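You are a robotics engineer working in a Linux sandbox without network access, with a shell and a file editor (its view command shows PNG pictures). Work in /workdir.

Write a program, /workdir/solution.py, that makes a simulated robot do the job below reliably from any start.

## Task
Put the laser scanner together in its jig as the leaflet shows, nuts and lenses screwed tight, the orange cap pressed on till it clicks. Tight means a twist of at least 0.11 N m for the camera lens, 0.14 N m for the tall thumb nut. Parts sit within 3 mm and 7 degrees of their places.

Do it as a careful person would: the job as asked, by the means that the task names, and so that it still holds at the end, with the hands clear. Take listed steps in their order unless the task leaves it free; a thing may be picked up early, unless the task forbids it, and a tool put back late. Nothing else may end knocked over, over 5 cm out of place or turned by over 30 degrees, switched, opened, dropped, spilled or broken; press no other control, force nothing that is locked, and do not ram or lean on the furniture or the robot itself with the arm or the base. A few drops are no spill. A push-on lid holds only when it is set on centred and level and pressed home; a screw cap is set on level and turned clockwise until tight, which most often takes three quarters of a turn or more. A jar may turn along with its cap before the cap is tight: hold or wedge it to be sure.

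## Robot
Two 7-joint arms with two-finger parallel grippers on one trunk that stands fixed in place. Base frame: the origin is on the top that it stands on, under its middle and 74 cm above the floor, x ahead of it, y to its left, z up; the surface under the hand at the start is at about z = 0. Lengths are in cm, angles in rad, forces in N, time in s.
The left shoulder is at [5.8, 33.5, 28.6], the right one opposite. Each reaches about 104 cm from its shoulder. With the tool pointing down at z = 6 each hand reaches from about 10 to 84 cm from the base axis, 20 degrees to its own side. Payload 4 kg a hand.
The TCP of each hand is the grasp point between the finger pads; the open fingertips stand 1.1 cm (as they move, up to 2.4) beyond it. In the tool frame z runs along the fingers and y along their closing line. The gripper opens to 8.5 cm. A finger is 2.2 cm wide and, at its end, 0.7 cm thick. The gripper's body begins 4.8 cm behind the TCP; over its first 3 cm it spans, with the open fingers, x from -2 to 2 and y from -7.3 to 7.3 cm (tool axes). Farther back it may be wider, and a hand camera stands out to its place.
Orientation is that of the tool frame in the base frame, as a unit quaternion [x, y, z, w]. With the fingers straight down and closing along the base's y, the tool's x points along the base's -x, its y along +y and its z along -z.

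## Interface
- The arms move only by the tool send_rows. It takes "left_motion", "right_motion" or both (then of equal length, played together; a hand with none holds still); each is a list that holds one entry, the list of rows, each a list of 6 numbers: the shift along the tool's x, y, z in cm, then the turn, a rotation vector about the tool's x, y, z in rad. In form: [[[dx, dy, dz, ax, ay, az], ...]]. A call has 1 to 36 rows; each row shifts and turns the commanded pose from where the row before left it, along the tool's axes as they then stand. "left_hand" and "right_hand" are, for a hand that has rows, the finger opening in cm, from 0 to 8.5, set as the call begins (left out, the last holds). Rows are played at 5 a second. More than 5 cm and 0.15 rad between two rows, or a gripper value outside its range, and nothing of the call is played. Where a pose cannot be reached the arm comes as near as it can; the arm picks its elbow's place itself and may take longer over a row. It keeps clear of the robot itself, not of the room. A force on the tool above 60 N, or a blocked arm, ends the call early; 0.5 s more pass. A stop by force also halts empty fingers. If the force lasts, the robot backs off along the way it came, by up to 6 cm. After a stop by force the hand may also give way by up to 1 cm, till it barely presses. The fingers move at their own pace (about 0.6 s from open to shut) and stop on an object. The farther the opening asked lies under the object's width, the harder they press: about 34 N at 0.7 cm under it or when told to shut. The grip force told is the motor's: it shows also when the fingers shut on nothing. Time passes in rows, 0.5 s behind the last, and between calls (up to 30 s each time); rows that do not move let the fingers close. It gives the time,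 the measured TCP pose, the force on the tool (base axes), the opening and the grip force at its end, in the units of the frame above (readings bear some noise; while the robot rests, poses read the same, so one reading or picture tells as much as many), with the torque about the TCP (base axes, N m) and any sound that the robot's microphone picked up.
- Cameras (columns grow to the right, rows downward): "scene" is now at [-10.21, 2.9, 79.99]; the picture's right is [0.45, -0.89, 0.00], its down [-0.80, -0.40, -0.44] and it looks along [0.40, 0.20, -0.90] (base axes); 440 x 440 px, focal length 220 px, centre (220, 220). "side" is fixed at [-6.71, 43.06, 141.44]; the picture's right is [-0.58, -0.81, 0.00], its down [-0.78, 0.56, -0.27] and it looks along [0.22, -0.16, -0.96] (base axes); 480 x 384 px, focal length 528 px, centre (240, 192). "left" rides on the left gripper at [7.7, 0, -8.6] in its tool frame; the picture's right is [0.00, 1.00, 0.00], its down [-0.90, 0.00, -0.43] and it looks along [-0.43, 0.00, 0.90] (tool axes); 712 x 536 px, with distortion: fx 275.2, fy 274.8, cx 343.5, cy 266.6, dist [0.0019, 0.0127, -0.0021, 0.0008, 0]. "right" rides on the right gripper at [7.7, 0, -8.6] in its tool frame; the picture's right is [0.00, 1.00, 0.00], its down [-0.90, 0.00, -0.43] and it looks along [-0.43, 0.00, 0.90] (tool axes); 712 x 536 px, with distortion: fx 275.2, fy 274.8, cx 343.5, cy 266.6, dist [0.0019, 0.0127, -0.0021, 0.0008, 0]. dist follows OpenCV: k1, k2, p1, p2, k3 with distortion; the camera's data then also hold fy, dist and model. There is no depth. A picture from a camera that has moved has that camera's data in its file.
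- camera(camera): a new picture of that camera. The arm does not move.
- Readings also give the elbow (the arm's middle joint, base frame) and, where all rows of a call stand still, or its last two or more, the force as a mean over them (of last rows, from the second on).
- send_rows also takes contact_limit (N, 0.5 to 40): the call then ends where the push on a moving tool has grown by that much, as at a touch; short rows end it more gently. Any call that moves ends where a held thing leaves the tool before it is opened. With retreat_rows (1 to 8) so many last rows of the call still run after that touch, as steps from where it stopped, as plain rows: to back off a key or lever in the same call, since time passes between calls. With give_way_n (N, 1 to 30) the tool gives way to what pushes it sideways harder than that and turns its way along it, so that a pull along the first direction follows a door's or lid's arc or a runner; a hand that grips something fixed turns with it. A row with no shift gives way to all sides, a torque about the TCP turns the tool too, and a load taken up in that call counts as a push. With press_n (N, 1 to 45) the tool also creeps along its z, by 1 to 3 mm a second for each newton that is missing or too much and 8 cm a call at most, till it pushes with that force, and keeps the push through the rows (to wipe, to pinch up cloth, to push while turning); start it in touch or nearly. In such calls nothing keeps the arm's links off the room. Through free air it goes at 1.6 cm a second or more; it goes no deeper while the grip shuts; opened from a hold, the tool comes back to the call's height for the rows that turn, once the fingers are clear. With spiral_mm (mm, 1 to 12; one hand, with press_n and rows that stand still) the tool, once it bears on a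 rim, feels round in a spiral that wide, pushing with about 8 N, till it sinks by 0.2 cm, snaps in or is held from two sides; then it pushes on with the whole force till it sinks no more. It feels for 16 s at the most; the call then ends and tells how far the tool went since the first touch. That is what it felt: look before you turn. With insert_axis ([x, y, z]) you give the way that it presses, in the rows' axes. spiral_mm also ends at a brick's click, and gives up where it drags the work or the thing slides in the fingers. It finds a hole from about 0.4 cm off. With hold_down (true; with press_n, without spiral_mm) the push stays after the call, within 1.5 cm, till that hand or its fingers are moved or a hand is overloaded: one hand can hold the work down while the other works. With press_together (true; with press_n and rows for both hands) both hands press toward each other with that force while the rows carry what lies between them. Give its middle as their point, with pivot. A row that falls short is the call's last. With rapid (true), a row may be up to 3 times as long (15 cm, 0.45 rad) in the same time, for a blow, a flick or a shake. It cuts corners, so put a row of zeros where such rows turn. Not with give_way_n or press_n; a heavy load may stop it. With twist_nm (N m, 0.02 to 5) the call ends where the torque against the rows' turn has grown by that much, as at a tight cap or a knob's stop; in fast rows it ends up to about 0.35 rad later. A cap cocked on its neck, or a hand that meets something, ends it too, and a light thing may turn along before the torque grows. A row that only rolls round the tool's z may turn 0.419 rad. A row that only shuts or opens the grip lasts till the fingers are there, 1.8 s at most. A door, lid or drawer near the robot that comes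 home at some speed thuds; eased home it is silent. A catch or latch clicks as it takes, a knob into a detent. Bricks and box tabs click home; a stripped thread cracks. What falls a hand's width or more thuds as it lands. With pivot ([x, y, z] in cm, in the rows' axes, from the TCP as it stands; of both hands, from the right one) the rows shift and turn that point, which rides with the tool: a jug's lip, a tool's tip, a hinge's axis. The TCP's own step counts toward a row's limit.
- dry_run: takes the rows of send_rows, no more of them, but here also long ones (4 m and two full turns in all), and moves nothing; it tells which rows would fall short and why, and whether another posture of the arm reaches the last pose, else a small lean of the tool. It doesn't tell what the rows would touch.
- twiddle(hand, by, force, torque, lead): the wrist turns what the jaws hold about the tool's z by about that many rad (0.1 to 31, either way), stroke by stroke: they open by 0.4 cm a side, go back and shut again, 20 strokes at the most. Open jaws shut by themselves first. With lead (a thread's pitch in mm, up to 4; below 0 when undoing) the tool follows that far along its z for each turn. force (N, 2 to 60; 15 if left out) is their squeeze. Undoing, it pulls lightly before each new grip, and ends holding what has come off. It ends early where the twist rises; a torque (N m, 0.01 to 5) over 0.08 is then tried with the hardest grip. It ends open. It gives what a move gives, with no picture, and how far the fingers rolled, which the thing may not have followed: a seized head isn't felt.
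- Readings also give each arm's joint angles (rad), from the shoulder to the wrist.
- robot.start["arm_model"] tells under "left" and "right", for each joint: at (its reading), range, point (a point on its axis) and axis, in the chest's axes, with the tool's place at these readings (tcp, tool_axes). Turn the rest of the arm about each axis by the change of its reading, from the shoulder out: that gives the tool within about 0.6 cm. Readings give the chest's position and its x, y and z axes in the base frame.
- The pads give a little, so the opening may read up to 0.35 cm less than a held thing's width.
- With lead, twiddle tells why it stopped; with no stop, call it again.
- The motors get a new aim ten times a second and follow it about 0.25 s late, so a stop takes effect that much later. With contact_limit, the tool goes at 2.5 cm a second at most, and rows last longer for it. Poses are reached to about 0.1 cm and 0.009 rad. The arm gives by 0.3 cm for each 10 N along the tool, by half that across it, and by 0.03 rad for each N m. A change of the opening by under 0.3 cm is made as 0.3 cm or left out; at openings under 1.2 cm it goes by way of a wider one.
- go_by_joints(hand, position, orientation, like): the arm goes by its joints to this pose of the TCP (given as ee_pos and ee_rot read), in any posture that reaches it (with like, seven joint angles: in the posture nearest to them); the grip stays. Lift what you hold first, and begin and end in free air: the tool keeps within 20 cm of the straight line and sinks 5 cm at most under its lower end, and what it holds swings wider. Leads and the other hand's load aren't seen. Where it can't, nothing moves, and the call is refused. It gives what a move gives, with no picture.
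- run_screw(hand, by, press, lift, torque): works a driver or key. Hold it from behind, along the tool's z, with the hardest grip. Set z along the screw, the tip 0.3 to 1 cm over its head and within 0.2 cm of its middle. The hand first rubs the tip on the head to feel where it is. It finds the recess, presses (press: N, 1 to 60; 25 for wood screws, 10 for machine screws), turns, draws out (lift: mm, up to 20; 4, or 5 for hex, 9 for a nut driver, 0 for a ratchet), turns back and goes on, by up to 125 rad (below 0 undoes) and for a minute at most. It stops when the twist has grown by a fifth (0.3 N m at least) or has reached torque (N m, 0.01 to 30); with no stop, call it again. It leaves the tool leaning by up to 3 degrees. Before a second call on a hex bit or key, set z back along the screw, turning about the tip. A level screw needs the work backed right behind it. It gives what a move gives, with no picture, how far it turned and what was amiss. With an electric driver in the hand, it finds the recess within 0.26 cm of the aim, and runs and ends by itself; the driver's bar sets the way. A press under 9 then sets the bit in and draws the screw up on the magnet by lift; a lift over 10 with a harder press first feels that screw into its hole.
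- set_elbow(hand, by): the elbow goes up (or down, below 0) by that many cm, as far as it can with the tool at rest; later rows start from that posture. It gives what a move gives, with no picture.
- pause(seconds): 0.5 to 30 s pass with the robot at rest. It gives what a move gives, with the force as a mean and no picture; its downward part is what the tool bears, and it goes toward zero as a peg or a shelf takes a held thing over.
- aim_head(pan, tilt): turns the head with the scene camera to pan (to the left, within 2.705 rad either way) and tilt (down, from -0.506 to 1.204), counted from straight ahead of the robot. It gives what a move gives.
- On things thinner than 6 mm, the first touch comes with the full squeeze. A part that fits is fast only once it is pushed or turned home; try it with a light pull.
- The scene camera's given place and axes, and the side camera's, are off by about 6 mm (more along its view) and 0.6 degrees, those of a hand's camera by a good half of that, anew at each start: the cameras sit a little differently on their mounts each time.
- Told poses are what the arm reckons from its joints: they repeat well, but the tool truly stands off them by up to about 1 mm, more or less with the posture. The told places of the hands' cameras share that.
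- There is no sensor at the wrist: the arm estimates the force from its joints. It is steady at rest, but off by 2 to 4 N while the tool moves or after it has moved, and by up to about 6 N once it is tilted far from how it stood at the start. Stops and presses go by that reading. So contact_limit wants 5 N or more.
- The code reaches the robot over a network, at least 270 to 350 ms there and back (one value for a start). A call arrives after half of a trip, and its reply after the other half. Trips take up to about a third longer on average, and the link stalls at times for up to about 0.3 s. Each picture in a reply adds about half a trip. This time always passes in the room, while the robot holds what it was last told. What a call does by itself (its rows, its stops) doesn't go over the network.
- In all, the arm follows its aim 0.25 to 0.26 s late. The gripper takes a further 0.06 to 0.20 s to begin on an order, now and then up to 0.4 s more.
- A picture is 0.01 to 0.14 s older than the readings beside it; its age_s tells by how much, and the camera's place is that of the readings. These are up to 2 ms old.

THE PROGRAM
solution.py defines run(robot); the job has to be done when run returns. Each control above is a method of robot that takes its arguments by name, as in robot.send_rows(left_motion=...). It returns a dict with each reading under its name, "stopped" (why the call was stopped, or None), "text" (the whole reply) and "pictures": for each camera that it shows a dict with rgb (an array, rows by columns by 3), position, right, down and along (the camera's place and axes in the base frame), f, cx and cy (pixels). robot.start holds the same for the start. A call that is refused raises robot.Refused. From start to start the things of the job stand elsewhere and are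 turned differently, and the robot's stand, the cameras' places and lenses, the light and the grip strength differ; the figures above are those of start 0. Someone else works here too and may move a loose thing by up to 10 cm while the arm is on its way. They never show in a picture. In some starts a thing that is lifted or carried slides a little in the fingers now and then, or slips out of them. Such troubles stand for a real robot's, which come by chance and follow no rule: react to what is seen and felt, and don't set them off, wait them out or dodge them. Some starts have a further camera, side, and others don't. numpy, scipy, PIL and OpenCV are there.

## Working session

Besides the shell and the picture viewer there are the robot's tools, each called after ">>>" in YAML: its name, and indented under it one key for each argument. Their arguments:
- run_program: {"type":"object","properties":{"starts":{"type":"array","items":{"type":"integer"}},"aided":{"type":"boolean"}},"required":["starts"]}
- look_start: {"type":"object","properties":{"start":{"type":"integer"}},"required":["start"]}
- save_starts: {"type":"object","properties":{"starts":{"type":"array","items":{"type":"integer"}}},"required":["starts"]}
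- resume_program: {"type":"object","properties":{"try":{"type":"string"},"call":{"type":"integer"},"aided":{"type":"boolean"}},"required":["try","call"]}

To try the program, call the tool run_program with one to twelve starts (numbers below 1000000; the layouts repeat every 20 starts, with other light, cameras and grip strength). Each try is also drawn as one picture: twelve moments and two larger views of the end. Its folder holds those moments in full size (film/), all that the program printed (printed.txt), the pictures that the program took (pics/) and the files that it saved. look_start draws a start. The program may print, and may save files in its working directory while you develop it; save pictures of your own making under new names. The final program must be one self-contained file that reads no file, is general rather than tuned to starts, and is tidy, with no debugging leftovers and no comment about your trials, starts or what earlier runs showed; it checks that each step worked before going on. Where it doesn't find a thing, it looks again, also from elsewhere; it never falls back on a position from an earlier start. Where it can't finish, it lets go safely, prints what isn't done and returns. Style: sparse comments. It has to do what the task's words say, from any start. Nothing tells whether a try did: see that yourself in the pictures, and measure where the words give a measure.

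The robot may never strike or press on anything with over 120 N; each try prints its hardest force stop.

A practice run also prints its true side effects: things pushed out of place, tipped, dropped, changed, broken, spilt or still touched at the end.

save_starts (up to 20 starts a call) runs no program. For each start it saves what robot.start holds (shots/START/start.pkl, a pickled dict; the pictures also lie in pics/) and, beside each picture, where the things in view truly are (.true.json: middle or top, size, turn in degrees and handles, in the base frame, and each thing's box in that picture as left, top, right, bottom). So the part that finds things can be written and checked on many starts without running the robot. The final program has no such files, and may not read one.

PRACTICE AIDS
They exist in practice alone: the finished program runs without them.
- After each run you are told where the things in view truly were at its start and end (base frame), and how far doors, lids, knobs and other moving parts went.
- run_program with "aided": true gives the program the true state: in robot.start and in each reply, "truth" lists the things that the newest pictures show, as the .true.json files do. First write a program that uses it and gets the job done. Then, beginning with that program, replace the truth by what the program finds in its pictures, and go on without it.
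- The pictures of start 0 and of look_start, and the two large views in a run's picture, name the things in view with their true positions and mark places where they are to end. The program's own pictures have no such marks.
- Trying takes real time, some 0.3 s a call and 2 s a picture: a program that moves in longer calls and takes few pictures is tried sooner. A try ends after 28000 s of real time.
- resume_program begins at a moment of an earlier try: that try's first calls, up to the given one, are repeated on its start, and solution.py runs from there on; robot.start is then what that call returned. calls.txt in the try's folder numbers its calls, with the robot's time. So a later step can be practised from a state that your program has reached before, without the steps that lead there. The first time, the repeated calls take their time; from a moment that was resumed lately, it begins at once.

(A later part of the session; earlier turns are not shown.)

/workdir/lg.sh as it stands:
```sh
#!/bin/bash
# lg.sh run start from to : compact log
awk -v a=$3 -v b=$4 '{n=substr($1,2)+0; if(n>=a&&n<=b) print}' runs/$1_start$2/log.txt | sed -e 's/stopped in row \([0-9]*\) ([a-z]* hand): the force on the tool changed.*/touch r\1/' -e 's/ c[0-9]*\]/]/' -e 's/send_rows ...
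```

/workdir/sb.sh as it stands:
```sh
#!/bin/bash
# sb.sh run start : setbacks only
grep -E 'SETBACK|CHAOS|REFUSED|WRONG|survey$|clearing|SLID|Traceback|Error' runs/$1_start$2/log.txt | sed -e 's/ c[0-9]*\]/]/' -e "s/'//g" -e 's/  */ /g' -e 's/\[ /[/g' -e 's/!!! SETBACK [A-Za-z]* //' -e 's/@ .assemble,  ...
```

>>> run_program:
  starts: [200,201,205,207,209,211,212,214,215,217]
  aided: true

```text
start 200: the program ran to its end; ended at 2392 s after 828 calls; force stops 0; side effects: none; picture: runs/018_start200/film.png
truly, at the start (base frame, cm): assembly jig middle [33.2, 23.1, 1.2], turned -22.0 degrees; back shell middle [42.9, 59.5, 4.1], turned -81.0 degrees; flat battery middle [25.1, 64.9, 2.1], turned 103.0 degrees; circuit card middle [25.6, 50.8, 2.1], turned -81.0 degrees; front cover middle [33.6, 57.7, 1.9], turned -81.0 degrees; laser module middle [30.7, 12.6, 0.9], turned -2.0 degrees; camera module middle [47.2, 9.3, 2.9], turned -153.0 degrees; lamp ring middle [50.0, -9.9, 1.1], turned -108.0 degrees; camera module middle [31.9, -17.4, 1.5], turned -66.0 degrees; lamp ring middle [24.6, -15.0, 1.0], turned -168.0 degrees; camera lens middle [25.0, 9.1, 2.5], turned -143.0 degrees; tall thumb nut middle [17.7, -3.9, 1.2], turned -13.0 degrees; camera lens middle [40.0, 9.2, 2.5], turned 3.0 degrees; tall thumb nut middle [41.6, -1.2, 2.0], turned -176.0 degrees; laser window cap middle [32.6, -8.3, 1.5], turned -23.0 degrees; optics parts board middle [36.4, -2.0, 1.0], turned -90.0 degrees
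truly, at the end (base frame, cm): assembly jig middle [33.2, 23.1, 1.2], turned -22.0 degrees; back shell middle [32.5, 23.4, 4.0], turned -22.0 degrees; flat battery middle [32.5, 21.4, 3.2], turned -22.0 degrees; circuit card middle [33.9, 24.9, 3.2], turned 158.0 degrees; front cover middle [33.2, 23.2, 4.0], turned 158.0 degrees; laser module middle [33.2, 23.1, 4.0], turned 21.0 degrees; camera module middle [39.8, 20.4, 4.0], turned 159.0 degrees; lamp ring middle [39.9, 20.4, 5.6], turned 112.0 degrees; camera module middle [26.5, 25.8, 4.0], turned -111.0 degrees; lamp ring middle [26.5, 25.9, 5.6], turned -82.0 degrees; camera lens middle [39.8, 20.4, 7.1], turned -70.0 degrees; tall thumb nut middle [36.0, 22.0, 6.2], turned -178.0 degrees; camera lens middle [26.5, 25.8, 7.1], turned -12.0 degrees; tall thumb nut middle [30.3, 24.3, 6.2], turned 178.0 degrees; laser window cap middle [33.2, 23.1, 5.9], turned -7.0 degrees; casing parts board middle [34.6, 57.9, 0.8], turned -81.0 degrees

start 201: the program ran to its end; ended at 2138 s after 731 calls; force stops 0; side effects: none; picture: runs/018_start201/film.png
truly, at the start (base frame, cm): assembly jig middle [24.9, 24.4, 1.2], turned 6.0 degrees; back shell middle [36.0, 58.2, 4.0], turned -98.0 degrees; flat battery middle [11.6, 57.1, 0.5], turned -93.0 degrees; circuit card middle [16.4, 48.5, 2.1], turned -90.0 degrees; front cover middle [25.4, 54.0, 1.9], turned -90.0 degrees; laser module middle [28.2, 3.2, 2.9], turned -75.0 degrees; camera module middle [38.1, 6.4, 2.9], turned 161.0 degrees; lamp ring middle [13.8, 10.6, 1.0], turned 11.0 degrees; camera module middle [37.4, -15.6, 2.5], turned -115.0 degrees; lamp ring middle [29.9, -14.9, 1.0], turned -23.0 degrees; camera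 lens middle [19.7, 9.8, 2.5], turned -111.0 degrees; tall thumb nut middle [22.0, 2.8, 2.0], turned -79.0 degrees; camera lens middle [14.5, -1.1, 2.5], turned -135.0 degrees; tall thumb nut middle [20.0, -9.0, 2.0], turned 162.0 degrees; laser window cap middle [28.8, -4.1, 1.5], turned 125.0 degrees; optics parts board middle [26.4, -2.0, 1.0], turned -90.0 degrees
truly, at the end (base frame, cm): assembly jig middle [24.9, 24.4, 1.2], turned 6.0 degrees; back shell middle [24.2, 24.3, 4.0], turned 6.0 degrees; flat battery middle [25.1, 22.6, 3.2], turned 6.0 degrees; circuit card middle [24.7, 26.3, 3.2], turned -174.0 degrees; front cover middle [24.9, 24.5, 4.0], turned -174.0 degrees; laser module middle [24.9, 24.4, 4.0], turned -70.0 degrees; camera module middle [32.1, 25.2, 4.0], turned 96.0 degrees; lamp ring middle [32.1, 25.2, 5.6], turned -67.0 degrees; camera module middle [17.7, 23.7, 4.0], turned -173.0 degrees; lamp ring middle [17.7, 23.7, 5.6], turned 80.0 degrees; camera lens middle [32.1, 25.2, 7.1], turned 80.0 degrees; tall thumb nut middle [28.0, 24.7, 6.2], turned -80.0 degrees; camera lens middle [17.7, 23.7, 7.1], turned -152.0 degrees; tall thumb nut middle [21.8, 24.1, 6.2], turned 154.0 degrees; laser window cap middle [24.9, 24.4, 5.9], turned 92.0 degrees; casing parts board middle [26.4, 54.0, 0.8], turned -90.0 degrees

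start 205: the program ran to its end; ended at 1842 s after 606 calls; force stops 0; side effects: none; picture: runs/018_start205/film.png
truly, at the start (base frame, cm): assembly jig middle [35.5, 22.2, 1.2], turned -105.0 degrees; back shell middle [39.3, 52.3, 3.9], turned 98.0 degrees; circuit card middle [21.4, 43.5, 2.1], turned -90.0 degrees; front cover middle [30.4, 49.0, 1.9], turned -90.0 degrees; laser module middle [38.0, -18.8, 2.9], turned 32.0 degrees; camera module middle [27.7, -13.1, 2.9], turned 109.0 degrees; lamp ring middle [33.4, 0.5, 1.3], turned -90.0 degrees; camera module middle [45.4, -9.7, 2.6], turned 120.0 degrees; lamp ring middle [18.0, 0.2, 1.1], turned 29.0 degrees; camera lens middle [39.8, -0.8, 2.5], turned 30.0 degrees; tall thumb nut middle [21.2, -10.5, 2.0], turned 171.0 degrees; camera lens middle [45.5, -23.5, 1.4], turned -159.0 degrees; tall thumb nut middle [33.2, -17.8, 2.0], turned 47.0 degrees; laser window cap middle [27.9, 0.6, 1.5], turned -69.0 degrees; casing parts board middle [31.4, 49.0, 0.8], turned -90.0 degrees; optics parts board middle [31.4, -7.0, 1.0], turned -90.0 degrees
truly, at the end (base frame, cm): assembly jig middle [35.5, 22.2, 1.2], turned -105.0 degrees; back shell middle [35.7, 22.9, 4.0], turned -106.0 degrees; circuit card middle [37.3, 21.7, 3.2], turned 74.0 degrees; front cover middle [35.6, 22.2, 4.0], turned -106.0 degrees; laser module middle [35.5, 22.2, 4.0], turned -5.0 degrees; camera module middle [37.4, 29.1, 4.0], turned -105.0 degrees; lamp ring middle [33.6, 15.3, 5.6], turned -109.0 degrees; camera module middle [33.6, 15.3, 4.0], turned -15.0 degrees; lamp ring middle [37.5, 29.2, 5.6], turned 105.0 degrees; camera lens middle [33.6, 15.3, 7.1], turned -38.0 degrees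; tall thumb nut middle [34.7, 19.2, 6.2], turned 130.0 degrees; camera lens middle [37.5, 29.1, 7.1], turned -68.0 degrees; tall thumb nut middle [36.3, 25.2, 6.2], turned 96.0 degrees; laser window cap middle [35.5, 22.2, 5.9], turned -111.0 degrees; casing parts board middle [31.4, 49.0, 0.8], turned -90.0 degrees

start 207: the program ran to its end; ended at 2336 s after 830 calls; force stops 0; side effects: none; picture: runs/018_start207/film.png
truly, at the start (base frame, cm): assembly jig middle [23.4, 17.3, 1.2], turned -166.0 degrees; back shell middle [35.2, 59.8, 3.7], turned -70.0 degrees; flat battery middle [12.3, 59.3, 1.8], turned 32.0 degrees; circuit card middle [16.4, 43.5, 2.1], turned -90.0 degrees; front cover middle [23.7, 55.8, 1.9], turned 91.0 degrees; laser module middle [27.8, 1.3, 2.9], turned -8.0 degrees; camera module middle [14.9, -5.3, 2.9], turned -80.0 degrees; lamp ring middle [34.6, -1.2, 1.3], turned -114.0 degrees; camera module middle [41.0, -17.7, 2.5], turned 80.0 degrees; lamp ring middle [21.7, -19.3, 1.1], turned 44.0 degrees; camera lens middle [14.4, 3.9, 2.5], turned 154.0 degrees; tall thumb nut middle [31.1, 6.0, 1.2], turned -159.0 degrees; camera lens middle [22.5, -12.2, 2.5], turned 21.0 degrees; tall thumb nut middle [28.0, -5.4, 2.0], turned -129.0 degrees; laser window cap middle [14.4, -15.3, 1.5], turned -91.0 degrees; optics parts board middle [26.4, -7.0, 1.0], turned -90.0 degrees
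truly, at the end (base frame, cm): assembly jig middle [23.4, 17.3, 1.2], turned -166.0 degrees; back shell middle [24.1, 17.5, 4.0], turned -167.0 degrees; flat battery middle [23.0, 19.1, 3.2], turned -167.0 degrees; circuit card middle [23.8, 15.5, 3.2], turned -167.0 degrees; front cover middle [23.4, 17.3, 4.0], turned 13.0 degrees; laser module middle [23.4, 17.3, 4.0], turned 1.0 degrees; camera module middle [16.4, 15.7, 4.0], turned -166.0 degrees; lamp ring middle [16.4, 15.7, 5.6], turned -98.0 degrees; camera module middle [30.4, 19.0, 4.0], turned 104.0 degrees; lamp ring middle [30.4, 19.0, 5.6], turned -1.0 degrees; camera lens middle [16.4, 15.7, 7.1], turned 146.0 degrees; tall thumb nut middle [20.4, 16.6, 6.2], turned -137.0 degrees; camera lens middle [30.4, 19.0, 7.1], turned 61.0 degrees; tall thumb nut middle [26.4, 18.0, 6.2], turned -114.0 degrees; laser window cap middle [23.4, 17.3, 5.9], turned -50.0 degrees; casing parts board middle [26.4, 49.0, 0.8], turned -90.0 degrees

start 209: the program ran to its end; ended at 703 s after 312 calls; force stops 0; side effects: none; picture: runs/018_start209/film.png
truly, at the start (base frame, cm): assembly jig middle [32.7, 24.6, 1.2], turned -173.0 degrees; back shell middle [42.1, 59.9, 4.1], turned -81.0 degrees; flat battery middle [26.6, 65.8, 2.1], turned 43.0 degrees; circuit card middle [24.7, 51.4, 2.1], turned -81.0 degrees; front cover middle [34.7, 52.7, 1.9], turned -83.0 degrees; laser module middle [32.6, 3.9, 2.9], turned -132.0 degrees; camera module middle [27.2, 8.5, 2.9], turned 99.0 degrees; lamp ring middle [39.4, 8.7, 1.3], turned 26.0 degrees; camera module middle [47.9, -10.4, 2.9], turned 151.0 degrees; lamp ring middle [35.5, -9.4, 1.3], turned -123.0 degrees; camera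 lens middle [28.7, -18.5, 1.4], turned 8.0 degrees; tall thumb nut middle [44.8, -4.0, 2.0], turned -63.0 degrees; camera lens middle [34.0, -1.4, 2.5], turned -53.0 degrees; tall thumb nut middle [41.8, -18.2, 1.2], turned -68.0 degrees; laser window cap middle [46.0, 4.0, 1.5], turned 53.0 degrees; optics parts board middle [36.4, -2.0, 1.0], turned -90.0 degrees
truly, at the end (base frame, cm): assembly jig middle [32.7, 24.6, 1.2], turned -173.0 degrees; back shell middle [33.4, 24.7, 4.0], turned -174.0 degrees; flat battery middle [32.5, 26.4, 3.2], turned 7.0 degrees; circuit card middle [32.9, 22.7, 3.2], turned -174.0 degrees; front cover middle [34.7, 52.7, 1.9], turned -83.0 degrees; laser module middle [32.7, 24.6, 4.0], turned -107.0 degrees; camera module middle [25.6, 23.8, 4.0], turned 6.0 degrees; lamp ring middle [39.4, 8.7, 1.3], turned 26.0 degrees; camera module middle [44.7, -26.3, 2.1], turned -177.0 degrees; lamp ring middle [35.5, -9.4, 1.3], turned -123.0 degrees; camera lens middle [28.7, -18.5, 1.4], turned 8.0 degrees; tall thumb nut middle [44.8, -4.0, 2.0], turned -63.0 degrees; camera lens middle [34.0, -1.4, 2.5], turned -53.0 degrees; tall thumb nut middle [41.8, -18.2, 1.2], turned -68.0 degrees; laser window cap middle [46.0, 4.0, 1.5], turned 53.0 degrees; casing parts board middle [33.8, 58.3, 0.8], turned -81.0 degrees
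Not done: camera, camera, cover, nut, nut, ring, ring, cap, lens, lens; DEV CAP the right arm fell short: stopped in row 2 (right hand): the force on the tool changed by as much as was asked; the commanded pose now lies on the row's line, as far along as the tool got.

start 211: the program ran to its end; ended at 701 s after 294 calls; force stops 0; side effects: none; picture: runs/018_start211/film.png
truly, at the start (base frame, cm): assembly jig middle [27.8, 4.0, 1.2], turned -10.0 degrees; back shell middle [41.3, 32.9, 3.9], turned 94.0 degrees; flat battery middle [18.5, 40.6, 2.1], turned -153.0 degrees; circuit card middle [20.7, 23.9, 2.1], turned -89.0 degrees; front cover middle [26.6, 26.9, 1.9], turned 96.0 degrees; laser module middle [24.6, -12.8, 0.9], turned -175.0 degrees; camera module middle [43.1, -14.0, 2.6], turned -49.0 degrees; lamp ring middle [42.5, -39.0, 1.2], turned -113.0 degrees; camera module middle [34.2, -34.5, 2.9], turned 135.0 degrees; lamp ring middle [41.1, -21.8, 1.3], turned 75.0 degrees; camera lens middle [20.1, -24.3, 2.5], turned -101.0 degrees; tall thumb nut middle [39.9, -32.5, 2.0], turned 170.0 degrees; camera lens middle [28.1, -22.2, 2.5], turned -108.0 degrees; tall thumb nut middle [28.5, -31.6, 2.0], turned 121.0 degrees; laser window cap middle [28.4, -41.9, 0.7], turned 18.0 degrees; laser scanner leaflet middle [57.6, 1.7, 13.3], turned -89.0 degrees
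truly, at the end (base frame, cm): assembly jig middle [27.8, 4.0, 1.2], turned -10.0 degrees; back shell middle [27.2, 4.2, 4.0], turned -10.0 degrees; flat battery middle [27.5, 2.2, 3.2], turned 170.0 degrees; circuit card middle [28.2, 5.8, 3.2], turned -10.0 degrees; front cover middle [26.6, 26.9, 1.9], turned 96.0 degrees; laser module middle [44.0, -52.5, 2.1], turned 13.0 degrees; camera module middle [43.1, -14.0, 2.6], turned -49.0 degrees; lamp ring middle [42.5, -39.0, 1.2], turned -113.0 degrees; camera module middle [34.2, -34.5, 2.9], turned 135.0 degrees; lamp ring middle [41.1, -21.8, 1.3], turned 75.0 degrees; camera lens middle [20.1, -24.3, 2.5], turned -101.0 degrees; tall thumb nut middle [39.9, -32.5, 2.0], turned 170.0 degrees; camera lens middle [28.1, -22.2, 2.5], turned -108.0 degrees; tall thumb nut middle [28.5, -31.6, 2.0], turned 121.0 degrees; laser window cap middle [28.4, -41.9, 0.7], turned 18.0 degrees; optics parts board middle [31.4, -27.0, 1.0], turned -90.0 degrees
Not done: laser, camera, camera, cover, nut, nut, ring, ring, cap, lens, lens; DEV CAP there is no free way for the right arm.

start 212: the program ran to its end; ended at 3004 s after 1066 calls; force stops 0; side effects: none; picture: runs/018_start212/film.png
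truly, at the start (base frame, cm): assembly jig middle [29.4, 27.0, 1.2], turned 35.0 degrees; back shell middle [44.4, 60.2, 3.5], turned -89.0 degrees; flat battery middle [17.0, 64.2, 0.5], turned -91.0 degrees; circuit card middle [21.7, 48.3, 2.1], turned -89.0 degrees; front cover middle [30.6, 54.0, 1.9], turned -89.0 degrees; laser module middle [21.0, 12.1, 0.9], turned -1.0 degrees; camera module middle [36.4, -2.0, 2.9], turned 114.0 degrees; lamp ring middle [33.7, 7.9, 1.3], turned -48.0 degrees; camera module middle [27.7, 5.1, 2.9], turned -13.0 degrees; lamp ring middle [28.8, -13.7, 1.3], turned -180.0 degrees; camera lens middle [13.8, -11.0, 1.4], turned -92.0 degrees; tall thumb nut middle [28.9, -6.8, 2.0], turned -13.0 degrees; camera lens middle [40.4, -11.0, 2.5], turned -177.0 degrees; tall thumb nut middle [41.1, 14.4, 1.1], turned -70.0 degrees; laser window cap middle [19.9, -4.3, 1.5], turned 178.0 degrees; casing parts board middle [31.6, 54.0, 0.8], turned -89.0 degrees
truly, at the end (base frame, cm): assembly jig middle [29.4, 27.0, 1.2], turned 35.0 degrees; back shell middle [28.8, 26.6, 4.0], turned 35.0 degrees; flat battery middle [30.5, 25.5, 3.2], turned 35.0 degrees; circuit card middle [28.3, 28.5, 3.2], turned -145.0 degrees; front cover middle [29.4, 27.0, 4.0], turned -145.0 degrees; laser module middle [29.4, 27.0, 4.0], turned 122.0 degrees; camera module middle [23.5, 22.9, 4.0], turned 125.0 degrees; lamp ring middle [35.3, 31.1, 5.6], turned 66.0 degrees; camera module middle [35.3, 31.1, 4.0], turned 36.0 degrees; lamp ring middle [23.5, 22.9, 5.6], turned -163.0 degrees; camera lens middle [23.5, 22.9, 7.1], turned -6.0 degrees; tall thumb nut middle [26.9, 25.3, 6.2], turned -93.0 degrees; camera lens middle [35.3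, 31.1, 7.1], turned -89.0 degrees; tall thumb nut middle [32.0, 28.8, 6.2], turned -26.0 degrees; laser window cap middle [29.4, 27.0, 5.9], turned 165.0 degrees; casing parts board middle [31.6, 54.0, 0.8], turned -89.0 degrees

start 214: the program ran to its end; ended at 2198 s after 786 calls; force stops 0; side effects: none; picture: runs/018_start214/film.png
truly, at the start (base frame, cm): assembly jig middle [31.1, 10.8, 1.2], turned -165.0 degrees; back shell middle [44.0, 35.2, 4.1], turned -90.0 degrees; flat battery middle [22.7, 43.6, 2.1], turned -114.0 degrees; circuit card middle [25.5, 29.5, 2.1], turned -90.0 degrees; front cover middle [32.0, 45.3, 1.9], turned 107.0 degrees; laser module middle [46.1, -16.5, 2.9], turned 178.0 degrees; camera module middle [41.1, -35.6, 2.4], turned 74.0 degrees; lamp ring middle [39.5, -9.7, 1.3], turned 174.0 degrees; camera module middle [33.4, -20.5, 2.9], turned -65.0 degrees; lamp ring middle [36.3, -30.0, 1.3], turned 26.0 degrees; camera lens middle [51.1, -27.6, 1.4], turned -99.0 degrees; tall thumb nut middle [23.4, -25.7, 2.0], turned -90.0 degrees; camera lens middle [22.9, -31.2, 2.5], turned -167.0 degrees; tall thumb nut middle [47.2, -4.2, 1.2], turned -24.0 degrees; laser window cap middle [29.6, -25.4, 1.5], turned 102.0 degrees; laser scanner leaflet middle [62.3, 11.6, 13.3], turned -92.0 degrees
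truly, at the end (base frame, cm): assembly jig middle [31.1, 10.8, 1.2], turned -165.0 degrees; back shell middle [31.8, 11.0, 4.0], turned -166.0 degrees; flat battery middle [30.7, 12.6, 3.2], turned 14.0 degrees; circuit card middle [31.6, 9.0, 3.2], turned -165.0 degrees; front cover middle [31.1, 10.8, 4.0], turned 14.0 degrees; laser module middle [31.1, 10.8, 4.0], turned 179.0 degrees; camera module middle [24.1, 9.0, 4.0], turned -164.0 degrees; lamp ring middle [24.2, 9.0, 5.6], turned -156.0 degrees; camera module middle [38.1, 12.6, 4.0], turned -75.0 degrees; lamp ring middle [38.1, 12.6, 5.6], turned 123.0 degrees; camera lens middle [38.1, 12.6, 7.1], turned -74.0 degrees; tall thumb nut middle [34.1, 11.6, 6.2], turned -121.0 degrees; camera lens middle [24.1, 9.0, 7.1], turned -157.0 degrees; tall thumb nut middle [28.1, 10.0, 6.2], turned 129.0 degrees; laser window cap middle [31.1, 10.8, 5.9], turned 127.0 degrees; casing parts board middle [35.5, 35.0, 0.8], turned -90.0 degrees

start 215: the program ran to its end; ended at 1994 s after 702 calls; force stops 0; side effects: none; picture: runs/018_start215/film.png
truly, at the start (base frame, cm): assembly jig middle [35.6, 19.1, 1.2], turned 31.0 degrees; back shell middle [47.9, 53.3, 4.0], turned 54.0 degrees; flat battery middle [29.2, 55.7, 2.1], turned 69.0 degrees; circuit card middle [24.5, 43.0, 2.1], turned -96.0 degrees; front cover middle [34.0, 47.4, 1.9], turned -96.0 degrees; laser module middle [52.4, -16.1, 0.9], turned 90.0 degrees; camera module middle [42.2, -16.3, 2.9], turned -114.0 degrees; lamp ring middle [35.7, -2.8, 1.3], turned -131.0 degrees; camera module middle [33.4, -17.6, 2.9], turned -94.0 degrees; lamp ring middle [22.9, -20.2, 1.1], turned -161.0 degrees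; camera lens middle [24.7, -0.6, 2.5], turned -44.0 degrees; tall thumb nut middle [30.7, -23.5, 2.0], turned -89.0 degrees; camera lens middle [27.4, -10.0, 2.5], turned -88.0 degrees; tall thumb nut middle [53.4, -19.6, 1.1], turned 89.0 degrees; laser window cap middle [46.4, -24.9, 1.1], turned -104.0 degrees; optics parts board middle [36.4, -12.0, 1.0], turned -90.0 degrees
truly, at the end (base frame, cm): assembly jig middle [35.6, 19.1, 1.2], turned 31.0 degrees; back shell middle [35.0, 18.8, 4.0], turned 31.0 degrees; flat battery middle [36.5, 17.6, 3.2], turned 31.0 degrees; circuit card middle [34.6, 20.7, 3.2], turned -149.0 degrees; front cover middle [35.7, 19.1, 4.0], turned -149.0 degrees; laser module middle [35.6, 19.1, 4.0], turned 169.0 degrees; camera module middle [41.8, 22.8, 4.0], turned -58.0 degrees; lamp ring middle [41.8, 22.8, 5.6], turned 159.0 degrees; camera module middle [29.4, 15.5, 4.0], turned -59.0 degrees; lamp ring middle [29.4, 15.5, 5.6], turned 46.0 degrees; camera lens middle [41.8, 22.8, 7.1], turned -69.0 degrees; tall thumb nut middle [32.9, 17.5, 6.2], turned -112.0 degrees; camera lens middle [29.4, 15.5, 7.1], turned -97.0 degrees; tall thumb nut middle [38.3, 20.7, 6.2], turned -152.0 degrees; laser window cap middle [35.6, 19.1, 5.9], turned -162.0 degrees; casing parts board middle [35.0, 47.3, 0.8], turned -96.0 degrees

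start 217: the program ran to its end; ended at 2099 s after 737 calls; force stops 0; side effects: none; picture: runs/018_start217/film.png
truly, at the start (base frame, cm): assembly jig middle [27.2, 6.2, 1.2], turned -148.0 degrees; back shell middle [43.1, 33.5, 4.1], turned -91.0 degrees; flat battery middle [24.8, 39.8, 2.1], turned -91.0 degrees; circuit card middle [24.5, 28.3, 2.1], turned -91.0 degrees; front cover middle [33.6, 33.5, 1.9], turned -91.0 degrees; laser module middle [23.9, -27.3, 2.9], turned 151.0 degrees; camera module middle [35.8, -25.1, 2.9], turned 166.0 degrees; lamp ring middle [36.0, -12.7, 1.3], turned 159.0 degrees; camera module middle [32.4, -31.4, 2.9], turned -162.0 degrees; lamp ring middle [43.2, -30.8, 1.3], turned 50.0 degrees; camera lens middle [29.7, -11.9, 2.5], turned -88.0 degrees; tall thumb nut middle [25.6, -10.7, 2.0], turned -178.0 degrees; camera lens middle [53.7, -21.7, 1.4], turned -91.0 degrees; tall thumb nut middle [46.0, -10.2, 2.0], turned 139.0 degrees; laser window cap middle [25.7, -19.1, 1.5], turned 122.0 degrees; optics parts board middle [36.4, -22.0, 1.0], turned -90.0 degrees
truly, at the end (base frame, cm): assembly jig middle [27.2, 6.2, 1.2], turned -148.0 degrees; back shell middle [27.8, 6.6, 4.0], turned -148.0 degrees; flat battery middle [26.2, 7.8, 3.2], turned -148.0 degrees; circuit card middle [28.2, 4.6, 3.2], turned 32.0 degrees; front cover middle [27.2, 6.2, 4.0], turned 32.0 degrees; laser module middle [27.2, 6.2, 4.0], turned -163.0 degrees; camera module middle [33.3, 10.0, 4.0], turned -147.0 degrees; lamp ring middle [33.3, 10.0, 5.6], turned -154.0 degrees; camera module middle [21.1, 2.4, 4.0], turned 123.0 degrees; lamp ring middle [21.1, 2.4, 5.6], turned 91.0 degrees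; camera lens middle [21.1, 2.4, 7.1], turned -81.0 degrees; tall thumb nut middle [24.6, 4.6, 6.2], turned 166.0 degrees; camera lens middle [33.3, 10.0, 7.1], turned 167.0 degrees; tall thumb nut middle [29.8, 7.8, 6.2], turned -95.0 degrees; laser window cap middle [27.2, 6.2, 5.9], turned 59.0 degrees; casing parts board middle [34.6, 33.5, 0.8], turned -91.0 degrees
```

```bash
cd /workdir; ./sb.sh 018 209 170; ./lg.sh 018 209 262 296 200 | tail -30; echo; ./sb.sh 018 211 170
```

```text
[192 t425] CHAOS drop camera hover [25.54 23.84 7.95]
[194 t428] the camera slipped out @ carry, insert, _hovered, _drop]
[221 t508] the fingers missed the camera @ carry, pick]
[235 t545] the camera cant be put in as it is held @ carry, insert, hover]
[256 t590] the camera slipped out @ carry, insert, hover, travel, fly, move, rows, call]
[279 t636] the right arm fell short: stopped in row 2 (right hand): the force on the tool changed by as much as was asked; the commanded pose now lies on the rows line, a
[303 t683] the right arm fell short: stopped in row 2 (right hand): the force on the tool changed by as much as was asked; the commanded pose now lies on the rows line, a
[263 t603] plan right w3.0 play 1.4 cost 1.4 lean 0 hold [-0. -0. 1.57] seat
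[269 t613] find [camera, lens, nut] pics [74, 75, 76]
[269 t613] 0.69 camera [42.58 -29.14 2.09] tilt 0 | true tilt 0 err [0.18 0.06 -0.01] dyaw -0.1
[269 t613] plan right w3.0 play 1.4 cost 1.5 lean 0 hold [-0. -0. 1.57] seat
[269 t613] pick
[270 t618] . right {right_hand: 4.4} p [45.53 -26.15 10.48] F [-1.9 -2.4 0.2] w 4.44 g 0.1 
[272 t620] fit pick 0.71 pics [77] moved [0. 0.01 0. ] 1.1deg camera [42.58 -29.13 2.1 ] tilt 1 | true tilt 0 err [0.18 0.07 -0. ] dyaw -0.3
[273 t622] . right {contact_limit: 20} p [42.61 -29.21 7.54] F [-1.1 -0.6 1.4] w 4.44 g 0.1 
[274 t625] . right {contact_limit: 8} p [42.54 -29.17 3.6 ] F [-0.5 -0.6 2.5] w 4.44 g 0.0 
[275 t626] . right {right_hand: 0.0} p [42.53 -29.17 3.61] F [-0.7 -0.4 2.7] w 2.99 g 37.2 
[276 t628] insert
[279 t636] . right {contact_limit: 20} p [25.5 23.78 9.7 ] F [-1.5 -0.9 2. ] w 2.99 g 37.7 STOP touch r2
[279 t636] !!! SETBACK Setback the right arm fell short: touch r2
[279 t636] put_aside
[279 t636] set_down
[281 t642] . right {contact_limit: 10} p [16.05 8.44 5.09] F [0.7 1.9 2. ] w 2.99 g 37.3 
[282 t645] . right {contact_limit: 5} p [16.08 8.44 3.62] F [-0.4 -0.6 1.8] w 2.99 g 37.5 STOP touch r13
[282 t645] lower stopped -0.01 above
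[283 t647] . right {right_hand: 4.4} p [16.07 8.45 3.61] F [-0.5 -0.3 1.5] w 4.39 g 0.0 
[284 t648] === attempt camera 4
[284 t648] plan right w3.0 play 1.4 cost 1.4 lean 0 hold [-0. -0. 1.57] seat
[285 t650] . right {right_hand: 8.5} p [16.09 8.45 9.6 ] F [-0.9 0.2 -2.6] w 8.51 g 0.1 
[291 t659] find [camera, lens, nut] pics [78, 79, 80]
[291 t659] 0.68 camera [16.15 8.5 2.1 ] tilt 0 | true tilt 0 err [0.05 0.1 0. ] dyaw 1.0
[291 t659] plan right w3.0 play 1.4 cost 1.5 lean 0 hold [-0. -0. 1.57] seat
[291 t659] pick
[292 t664] . right {right_hand: 4.4} p [20.12 10.08 10.45] F [-0.3 -1.7 -0.7] w 4.44 g 0.1 
[294 t667] fit pick 0.73 pics [81] moved [0.01 0. 0.01] 1.0deg camera [16.16 8.51 2.11] tilt 1 | true tilt 0 err [0.06 0.11 0.01] dyaw 0.6
[295 t669] . right {contact_limit: 20} p [16.16 8.55 7.59] F [-1.3 2.1 0.2] w 4.44 g 0.1 
[296 t671] . right {contact_limit: 8} p [16.03 8.52 3.62] F [-1. 0.8 0.6] w 4.44 g 0.0 

[92 t261] CHAOS drop card way [27.91 7.75 13.86]
[94 t264] the card slipped out @ carry, insert, hover, travel, fly, _swing, _drop]
[205 t520] CHAOS drop battery near [27.21 1.57 9. ]
[207 t523] the battery slipped out @ carry, insert, _hovered, _drop]
[233 t568] held SLID moved [-0.18 0.03 0.28] [0. -20. 0.] battery [27.27 2.23 5.02] tilt 21 | true tilt 3 err [-0.03 0.03 -0.48] dyaw 0.1
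[233 t568] the battery cant be put in as it is held @ carry, insert, hover]
[294 t701] there is no free way for the right arm @ carry, locate, look_closely, look, travel, fly, route]
[294 t701] there is no free way for the right arm @ carry, locate, look_closely, look, travel, fly, route]
[294 t701] there is no free way for the right arm @ carry, locate, look_closely, look, travel, fly, route]
[294 t701] survey
[294 t701] there is no free way for the right arm @ carry, locate, look, travel, fly, route]
[294 t701] survey
[294 t701] there is no free way for the right arm @ carry, locate, look, travel, fly, route]
[294 t701] survey
[294 t701] there is no free way for the right arm @ carry, locate, look, travel, fly, route]
```

```bash
cd /workdir && ./lg.sh 018 209 194 260 190 | grep -v "hand: 8.5\|contact_limit: 20} p.* g 0" | cut -c1-190; echo ......; ./lg.sh 018 211 226 294 190 | grep -v "hand: 8.5" | head -50
```

```text
[194 t428] . pause right {seconds: 1} p [25.4 23.85 9.42] F [-1.5 -1.5 0.7] w 4.0 g 0.1 
[194 t428] !!! SETBACK Slip the camera slipped out @ [assemble, advance, carry, insert, _hovered, _drop]
[194 t428] === attempt camera 4
[201 t448] find [camera] pics [53, 54, 55]
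[201 t448] 0.25 camera [25.83 23.51 4.27] tilt 12 | true tilt 12 err [0.13 0.11 -0.03] dyaw -0.5
[201 t448] plan right w3.0 play 1.4 cost 1.8 lean 12 hold [-0. -0. 1.83] seat
[207 t471] find [camera, lens, nut] pics [56, 57, 58]
[207 t471] find [camera] pics [56, 57, 58]
[213 t488] align dz 0.02 moved [0.09 -0.01] jig [32.8 24.68 1.19] tilt 0 | true tilt 0 err [0.1 0.08 -0.01] dyaw -0.2
[213 t488] fit sight 0.24 pics [59, 60, 61] moved [0.07 0.01 0.03] 2.7deg camera [25.6 23.85 4.03] tilt 2 | true tilt 12 err [-0.1 0.45 -0.27] dyaw 0.8
[213 t488] fit sight 0.18 pics [59, 60, 61] moved [0.04 -0.05 -0.08] 2.1deg camera [25.58 23.79 4.27] tilt 1 | true tilt 12 err [-0.12 0.39 -0.03] dyaw -1.9
[213 t488] fit sight 0.12 pics [59, 60, 61] moved [0.02 -0.03 -0.02] 1.6deg camera [25.56 23.81 4.68] tilt 2 | true tilt 12 err [-0.14 0.41 0.38] dyaw -0.4
[213 t488] find [camera] pics [59, 60, 61]
[213 t488] 0.42 camera [25.85 23.52 4.27] tilt 12 | true tilt 12 err [0.15 0.12 -0.03] dyaw -12.6
[213 t488] fit sight 0.40 pics [59, 60, 61] moved [-0.03 0.01 0.02] 1.4deg camera [25.82 23.53 4.29] tilt 12 | true tilt 12 err [0.12 0.13 -0.01] dyaw -11.5
[213 t488] sight 0.40 camera [25.82 23.53 4.29] tilt 12 | true tilt 12 err [0.12 0.13 -0.01] dyaw -11.5
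[213 t488] plan right w3.0 play 1.4 cost 1.9 lean 12 hold [-0. -0. 1.83] seat
[213 t488] pick
[214 t495] . right {right_hand: 4.4} p [31.52 18.18 9.32] F [0.1 1.3 1.5] w 4.44 g 0.1 
[216 t498] fit pick 0.61 pics [62] moved [0.03 -0.02 0.01] 0.7deg camera [25.85 23.52 4.3 ] tilt 13 | true tilt 12 err [0.15 0.12 0. ] dyaw -11.3
[218 t503] . right {contact_limit: 8} p [25.98 23.18 6.07] F [0.7 -0.6 2.5] w 4.44 g 0.0 
[219 t505] . right {right_hand: 0.0} p [26.08 23.15 6.16] F [0.5 -0.3 3.3] w 3.36 g 34.9 
[220 t506] . right {right_hand: 4.4} p [26. 23.13 6.12] F [-1.1 0.6 1.2] w 4.44 g 0.1 
[221 t508] !!! SETBACK Setback the fingers missed the camera @ [assemble, advance, carry, pick]
[221 t508] === attempt camera 4
[221 t508] plan right w3.0 play 1.4 cost 1.6 lean 2 hold [-0. -0. 1.57] seat
[228 t524] find [camera, lens, nut] pics [63, 64, 65]
[228 t524] 0.56 camera [47.99 -10.32 2.86] tilt 0 | true tilt 0 err [0.09 0.08 -0.04] dyaw -0.3
[228 t524] plan right w3.0 play 1.4 cost 1.6 lean 0 hold [-0. -0. 1.57] seat
[228 t524] pick
[229 t530] . right {right_hand: 4.4} p [46.37 -6.41 11.06] F [-0.3 0.5 -0.4] w 4.37 g 0.0 
[231 t538] fit pick 0.66 pics [66] moved [0.02 -0.02 0. ] 1.1deg camera [48.01 -10.34 2.86] tilt 1 | true tilt 0 err [0.11 0.06 -0.04] dyaw -0.1
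[233 t542] . right {contact_limit: 8} p [47.93 -10.39 4.44] F [-0.2 -0.2 1.2] w 4.37 g 0.1 
[234 t544] . right {right_hand: 0.0} p [47.89 -10.4 4.45] F [-1.2 0.2 0.7] w 2.99 g 37.8 
[235 t545] insert
[235 t545] !!! SETBACK Setback the camera cant be put in as it is held @ [assemble, advance, carry, insert, hover]
[235 t545] put_aside
[235 t545] set_down
[238 t552] . right {contact_limit: 10} p [43. -28.76 5.07] F [-0.9 1.3 0.4] w 2.99 g 37.9 
[239 t556] . right {contact_limit: 5} p [43. -28.8 3.67] F [-0.3 1.6 2.4] w 2.99 g 37.8 STOP touch r12
[239 t556] lower stopped 0.03 above
[240 t557] . right {right_hand: 4.4} p [43. -28.8 3.66] F [0.1 1.6 2.1] w 4.39 g 0.1 
[241 t559] === attempt camera 4
[241 t559] plan right w3.0 play 1.4 cost 1.5 lean 0 hold [-0. -0. 1.57] seat
[248 t571] find [camera, lens, nut] pics [67, 68, 69]
[248 t571] 0.68 camera [43.1 -28.75 2.1 ] tilt 0 | true tilt 0 err [0.1 0.05 -0. ] dyaw -1.2
[248 t571] plan right w3.0 play 1.4 cost 1.6 lean 0 hold [-0. -0. 1.57] seat
[248 t571] pick
[249 t576] . right {right_hand: 4.4} p [43.05 -24.45 10.46] F [2. -0.6 1.7] w 4.44 g 0.0 
[251 t581] fit pick 0.72 pics [70] moved [0.03 0.01 0. ] 1.2deg camera [43.13 -28.74 2.1 ] tilt 1 | true tilt 0 err [0.13 0.06 0. ] dyaw -0.5
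[253 t586] . right {contact_limit: 8} p [43.16 -28.79 3.69] F [0.1 -0.7 0.9] w 4.44 g 0.1 
[254 t587] . right {right_hand: 0.0} p [43.16 -28.79 3.68] F [0.2 -0.8 0.6] w 2.99 g 37.7 
[255 t589] insert
[256 t590] . right {} p [43.08 -28.83 10.02] F [-0.7 -1. 0. ] w 0.0 g 30.3 STOP stopped in row 2 (right hand): the held thing left the tool; the commanded pose is now the measured one stoppe
[256 t590] !!! SETBACK Slip the camera slipped out @ [assemble, advance, carry, insert, hover, travel, fly, move, rows, call]
[256 t590] === attempt camera 4
......
[226 t558] . right {contact_limit: 8} p [27.53 2.55 5.93] F [-1.4 -1.1 2. ] w 2.44 g 0.0 
[227 t559] . right {right_hand: 0.0} p [27.53 2.49 5.98] F [-2.3 -4.1 2.5] w 1.0 g 33.8 
[228 t561] insert
[231 t566] . right {contact_limit: 20} p [27.41 2.14 9.42] F [-2.3 -2.1 2.9] w 1.0 g 33.6 
[232 t568] . right {contact_limit: 20} p [27.43 2.16 7.72] F [-0.2 -1.9 1.7] w 1.0 g 33.4 
[233 t568] held SLID moved [-0.18 0.03 0.28] [0. -20. 0.] battery [27.27 2.23 5.02] tilt 21 | true tilt 3 err [-0.03 0.03 -0.48] dyaw 0.1
[233 t568] !!! SETBACK Setback the battery cant be put in as it is held @ [assemble, advance, carry, insert, hover]
[233 t568] put_aside
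[233 t568] set_down
[236 t575] . right {contact_limit: 10} p [37.98 13.36 5.29] F [0. -2.5 3.4] w 1.0 g 34.4 
[237 t578] . right {contact_limit: 5} p [37.97 13.35 4.34] F [-0.3 -3.2 6.1] w 1.0 g 33.8 STOP touch r9
[238 t579] . right {contact_limit: 5} p [37.97 13.35 4.34] F [-1.1 -3.2 5.6] w 1.0 g 33.7 STOP touch r4
[238 t579] lower stopped 0.51 above
[239 t580] . right {right_hand: 2.4} p [37.97 13.35 4.32] F [-1.1 -3. 4.8] w 2.4 g 0.0 
[240 t582] === attempt battery 2
[240 t582] plan right w1.0 play 1.4 cost 1.8 lean 0 hold [0. -0. 2.52] seat
[247 t595] find [battery] pics [60, 61, 62]
[247 t595] 0.57 battery [37.97 13.42 1.25] tilt 0 | true tilt 0 err [-0.03 0.12 -0.05] dyaw -0.4
[247 t595] plan right w1.0 play 1.4 cost 1.7 lean 0 hold [0. -0. 2.52] seat
[247 t595] pick
[248 t598] . right {right_hand: 2.4} p [41.76 16.22 9.62] F [-1.5 -2.7 -0.1] w 2.36 g 0.0 
[250 t602] fit pick 0.74 pics [63] moved [0.02 0. -0. ] 0.8deg battery [37.99 13.42 1.25] tilt 1 | true tilt 0 err [-0.01 0.12 -0.05] dyaw -0.0
[251 t604] . right {contact_limit: 20} p [37.87 13.34 7.7 ] F [-2.2 -1.4 3.4] w 2.36 g 0.1 
[252 t607] . right {contact_limit: 8} p [37.98 13.31 3.69] F [-1.4 -1.2 2. ] w 2.36 g 0.1 
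[253 t608] . right {right_hand: 0.0} p [37.91 13.35 3.67] F [-1.3 -1.5 2.1] w 1.0 g 33.8 
[254 t610] insert
[257 t616] . right {contact_limit: 20} p [27.46 2.19 9.48] F [-2.4 -3.4 1.3] w 1.0 g 33.7 
[258 t618] . right {contact_limit: 20} p [27.42 2.15 7.72] F [-0.9 -3.1 1.9] w 1.0 g 32.8 
[259 t618] held moved [0.01 -0.01 0.03] [-0. -1. -0.] battery [27.48 2.21 5.22] tilt 1 | true tilt 1 err [-0.02 0.11 -0.08] dyaw 0.1
[259 t618] align dz 0.04 moved [0. 0.03] jig [27.83 4.14 1.21] tilt 0 | true tilt 0 err [0.03 0.14 0.01] dyaw -0.1
[260 t620] . right {contact_limit: 10} p [27.41 2.24 6.95] F [-0.9 -1.4 1.9] w 1.0 g 33.9 
[261 t623] . right {contact_limit: 5} p [27.44 2.24 5.59] F [-2.9 -2.2 2.6] w 1.0 g 33.3 STOP touch r11
[261 t623] lower stopped -0.05 above
[262 t625] . right {press_n: 8} p [27.46 2.26 5.57] F [-2.8 -3.2 6.9] w 1.0 g 33.9 
[263 t627] . right {right_hand: 1.8} p [27.44 2.26 5.57] F [-2.6 -2.1 2.4] w 1.8 g 0.1 
[265 t630] . right {contact_limit: 20} p [27.36 2.26 11.5 ] F [-2.6 -3.6 1.8] w 1.8 g 0.0 
[272 t648] align dz 0.01 moved [0.05 0.02] jig [27.88 4.16 1.21] tilt 0 | true tilt 0 err [0.08 0.16 0.01] dyaw -0.1
[272 t648] fit sight 0.63 pics [65, 66, 67] moved [0.03 0.1 -0.03] 2.5deg battery [27.59 2.37 3.07] tilt 3 | true tilt 0 err [0.09 0.17 -0.13] dyaw -0.2
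[272 t648] fit sight 0.49 pics [65, 66, 67] moved [0.06 -0.01 -0.09] 0.9deg battery [27.62 2.26 3.36] tilt 1 | true tilt 0 err [0.12 0.06 0.16] dyaw 0.3
[272 t648] fit sight 0.42 pics [65, 66, 67] moved [0.06 0.07 -0.05] 0.9deg battery [27.62 2.34 3.75] tilt 1 | true tilt 0 err [0.12 0.14 0.55] dyaw -0.2
[272 t648] sight 0.63 battery [27.59 2.37 3.07] tilt 3 | true tilt 0 err [0.09 0.17 -0.13] dyaw -0.2
[272 t648] verdict True 
[272 t648] === attempt laser 3
[272 t648] plan right w1.8 play 1.4 cost 3.7 lean 30 hold [0.43 -0. 1.91] table [26.71 -9.47 2.68] lean 60
[278 t664] find [laser] pics [68, 69, 70]
[278 t664] 0.68 laser [24.7 -12.64 0.9 ] tilt 90 | true tilt 90 err [0.1 0.16 -0. ]
[278 t664] plan right w1.8 play 1.4 cost 3.7 lean 30 hold [0.43 -0. 1.91] table [43.27 -50.88 2.68] lean 60
[278 t664] pick
[279 t668] . right {right_hand: 3.2} p [27.69 -9.58 9.19] F [-1.9 -2.2 2. ] w 3.16 g 0.1 
[281 t670] fit pick 0.64 pics [71] moved [0. -0.03 -0.02] 1.7deg laser [24.71 -12.67 0.88] tilt 88 | true tilt 90 err [0.11 0.13 -0.02]
```

```bash
cd /workdir && ./lg.sh 018 211 281 294 190 | head -16; cat st.py; cat src/b_arm.py; tail -3 runs/018_start211/calls.txt | cut -c1-300
```

```text
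[281 t670] fit pick 0.64 pics [71] moved [0. -0.03 -0.02] 1.7deg laser [24.71 -12.67 0.88] tilt 88 | true tilt 90 err [0.11 0.13 -0.02]
[282 t672] . right {contact_limit: 20} p [24.44 -10.36 6.27] F [-0.6 -3.9 -0.4] w 3.16 g 0.1 
[283 t675] . right {contact_limit: 8} p [24.61 -12.19 2.73] F [-1.2 -3.1 0.8] w 3.16 g 0.0 
[284 t677] . right {right_hand: 0.0} p [24.6 -12.17 2.75] F [-1.1 -3. 0.8] w 1.72 g 33.5 
[285 t678] set_down
[290 t692] . right {contact_limit: 10} p [43.18 -50.94 4.15] F [0.6 -4.8 1.5] w 1.72 g 34.2 
[291 t695] . right {contact_limit: 5} p [43.14 -50.96 2.77] F [0.7 -4.2 1.9] w 1.72 g 34.0 STOP touch r13
[291 t695] lower stopped 0.06 above
[292 t697] . right {right_hand: 3.2} p [43.14 -50.96 2.76] F [0.4 -4.5 1. ] w 3.24 g 0.0 
[293 t699] === attempt laser 3
[293 t699] plan right w1.22 play 1.4 cost 1.7 lean 0 hold [0. -0. 3.21] seat
[294 t701] . right {right_hand: 8.5} p [40.67 -46.41 5.75] F [2.5 -3.8 -0.3] w 8.52 g 0.1 
[294 t701] !!! SETBACK Setback there is no free way for the right arm @ [assemble, advance, carry, locate, look_closely, look, travel, fly, route]
[294 t701] === attempt laser 3
[294 t701] plan right w1.22 play 1.4 cost 1.7 lean 0 hold [0. -0. 3.21] seat
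[294 t701] !!! SETBACK Setback there is no free way for the right arm @ [assemble, advance, carry, locate, look_closely, look, travel, fly, route]
from mock import *
import os
def restore(d,n,cls=Dry):
    fs=sorted(glob.glob(f'/workdir/runs/{d}/state*.pkl'),key=lambda f:int(os.path.basename(f)[5:-4]))
    f=[f for f in fs if int(os.path.basename(f)[5:-4])<=n][-1]; st=pickle.load(open(f,'rb'))
    rb=Mock(int(d.split('start')[1])%20); j=cls(rb); j.t0=0
    for k in('fixed','placed','loose'): setattr(j,k,[Thing(KINDS[n],T,m) for n,T,m in st[k]])
    j.room=Room.__new__(Room); j.room.__dict__.update(st['room'])
    for a,dd in zip(j.arms,st['arms']):
        a.mount[:]=dd['mount']; a.is_parked=dd['is_parked']; a.parking=j.parking(a); a.pose=a.told=dd['pose']; a.q=dd['q']; rb.q[a.side]=a.q; rb.T[a.side]=a.pose
    return j
# ---------------------------------------------------------------- arms

SIDES = {"left": 1, "right": -1}
UPPER_ARM, FOREARM, HAND = 42.08, 31.435, 30.95
JOINT_SIGNS = {"left": np.array([-1, 1, 1, 1, 1, 1, 1]), "right": np.array([1, 1, -1, 1, -1, 1, -1])}
JOINT_LIMITS = np.array([3.054, 2.199, 3.054, 2.53, 3.054, 2.042, 3.054])
LINKS = np.array([[0, 0.54, 0], [0, 0.635, 21.04], [0, -0.64, 21.04], [0, -0.635, 20.84],
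                  [0, -0.02, 10.595], [0, -0.015, 16.745], [0, 0, 14.205]])
FLANGE = turn("z", PI)
DOWN = turn("y", PI)
MOUNT = shift(7.7, 0, -8.6) @ turn("y", -0.4451) @ turn("z", PI / 2)


def shoulder(side):
    return np.array([6.0, 33.0 * SIDES[side], 28.6])


def forward(side, q):
    """The frames of the seven joints and of the tool, along the first axis."""
    q = np.asarray(q) * JOINT_SIGNS[side]
    frames = [pose(p=np.broadcast_to(shoulder(side), q.shape[:-1] + (3,)))]
    for i, link in enumerate(LINKS * [1, SIDES[side], 1]):
        frames.append(frames[-1] @ turn("zy"[i % 2], q[..., i]) @ pose(p=link))
    frames[-1] = frames[-1] @ FLANGE
    return np.array(frames)


def inverse(side, T, swivel):
    """Joint angles for tool poses, with the elbow swung from straight up by swivel."""
    wrist = T[..., :3, 3] - HAND * T[..., :3, 2] - shoulder(side)
    cosine = (norm(wrist) ** 2 - UPPER_ARM ** 2 - FOREARM ** 2) / (2 * UPPER_ARM * FOREARM)
    bend = np.arccos(np.clip(cosine, -1, 1))
    lift = np.arctan2(FOREARM * np.sin(bend), UPPER_ARM + FOREARM * np.cos(bend))[..., None]
    across = unit(np.cross(UP, wrist))
    out = np.cos(swivel) * np.cross(unit(wrist), across) + np.sin(swivel) * across
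    upper = np.cos(lift) * unit(wrist) + np.sin(lift) * out
    sign = np.where(np.sum(upper[..., :2] * wrist[..., :2], -1) < 0, -1, 1)
    q1, q2 = np.arctan2(sign * upper[..., 1], sign * upper[..., 0]), sign * np.arccos(upper[..., 2])
    A = turn("z", q1) @ turn("y", q2)
    fore = (inv(A)[..., :3, :3] @ (wrist - UPPER_ARM * upper)[..., None])[..., 0]
    q3 = np.arctan2(fore[..., 1], fore[..., 0])
    M = inv(A @ turn("z", q3) @ turn("y", bend)) @ T @ FLANGE
    sign = np.where(M[..., 0, 2] < 0, -1, 1)
    q = [q1, q2, q3, bend, np.arctan2(sign * M[..., 1, 2], sign * M[..., 0, 2]), sign * tilt_of(M),
         np.arctan2(sign * M[..., 2, 1], -sign * M[..., 2, 0])]
    return np.stack(q, -1) * JOINT_SIGNS[side]


def slack(q):
    """How far postures are from the joints' ends; negative where they won't do."""
    margins = JOINT_LIMITS - np.abs(q) - [0.1, 0.1, 0.1, 0.015, 0.1, 0.1, 0.1]
    return np.minimum((margins * [1, 1, 1, 4, 1, 1, 1]).min(-1), q[..., 3] - 0.3)


def follow(side, q, path):
    """The postures that the arm takes along a path of rows: it moves its joints least."""
    postures = []
    for T in path:
        for _ in range(2):
            frames = forward(side, q)
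            axes = np.array([frames[i, :3, 2 - i % 2] for i in range(7)]) * JOINT_SIGNS[side][:, None]
            J = np.r_[np.cross(axes, frames[7, :3, 3] - frames[:7, :3, 3]).T / 100, axes.T]
            error = np.r_[(T - frames[7])[:3, 3] / 100, rotvec(T @ inv(frames[7]))]
            q = q + J.T @ np.linalg.solve(J @ J.T + 1e-5 * np.eye(6), error)
        postures.append(q)
    return np.array(postures)


def limbs(side, q):
    """Points along the arm, from its shoulder to the back of the gripper."""
    joints = np.moveaxis(forward(side, q)[[1, 3, 5, 6], ..., :3, 3], 0, -2)
    weights = np.array([np.interp(np.r_[0:1:6j, 1.2:2:5j, 2.33:3:3j], range(4), row) for row in np.eye(4)])
    return weights.T @ joints


292 696.7 s send_rows
293 698.6 s send_rows
294 700.9 s send_rows
```

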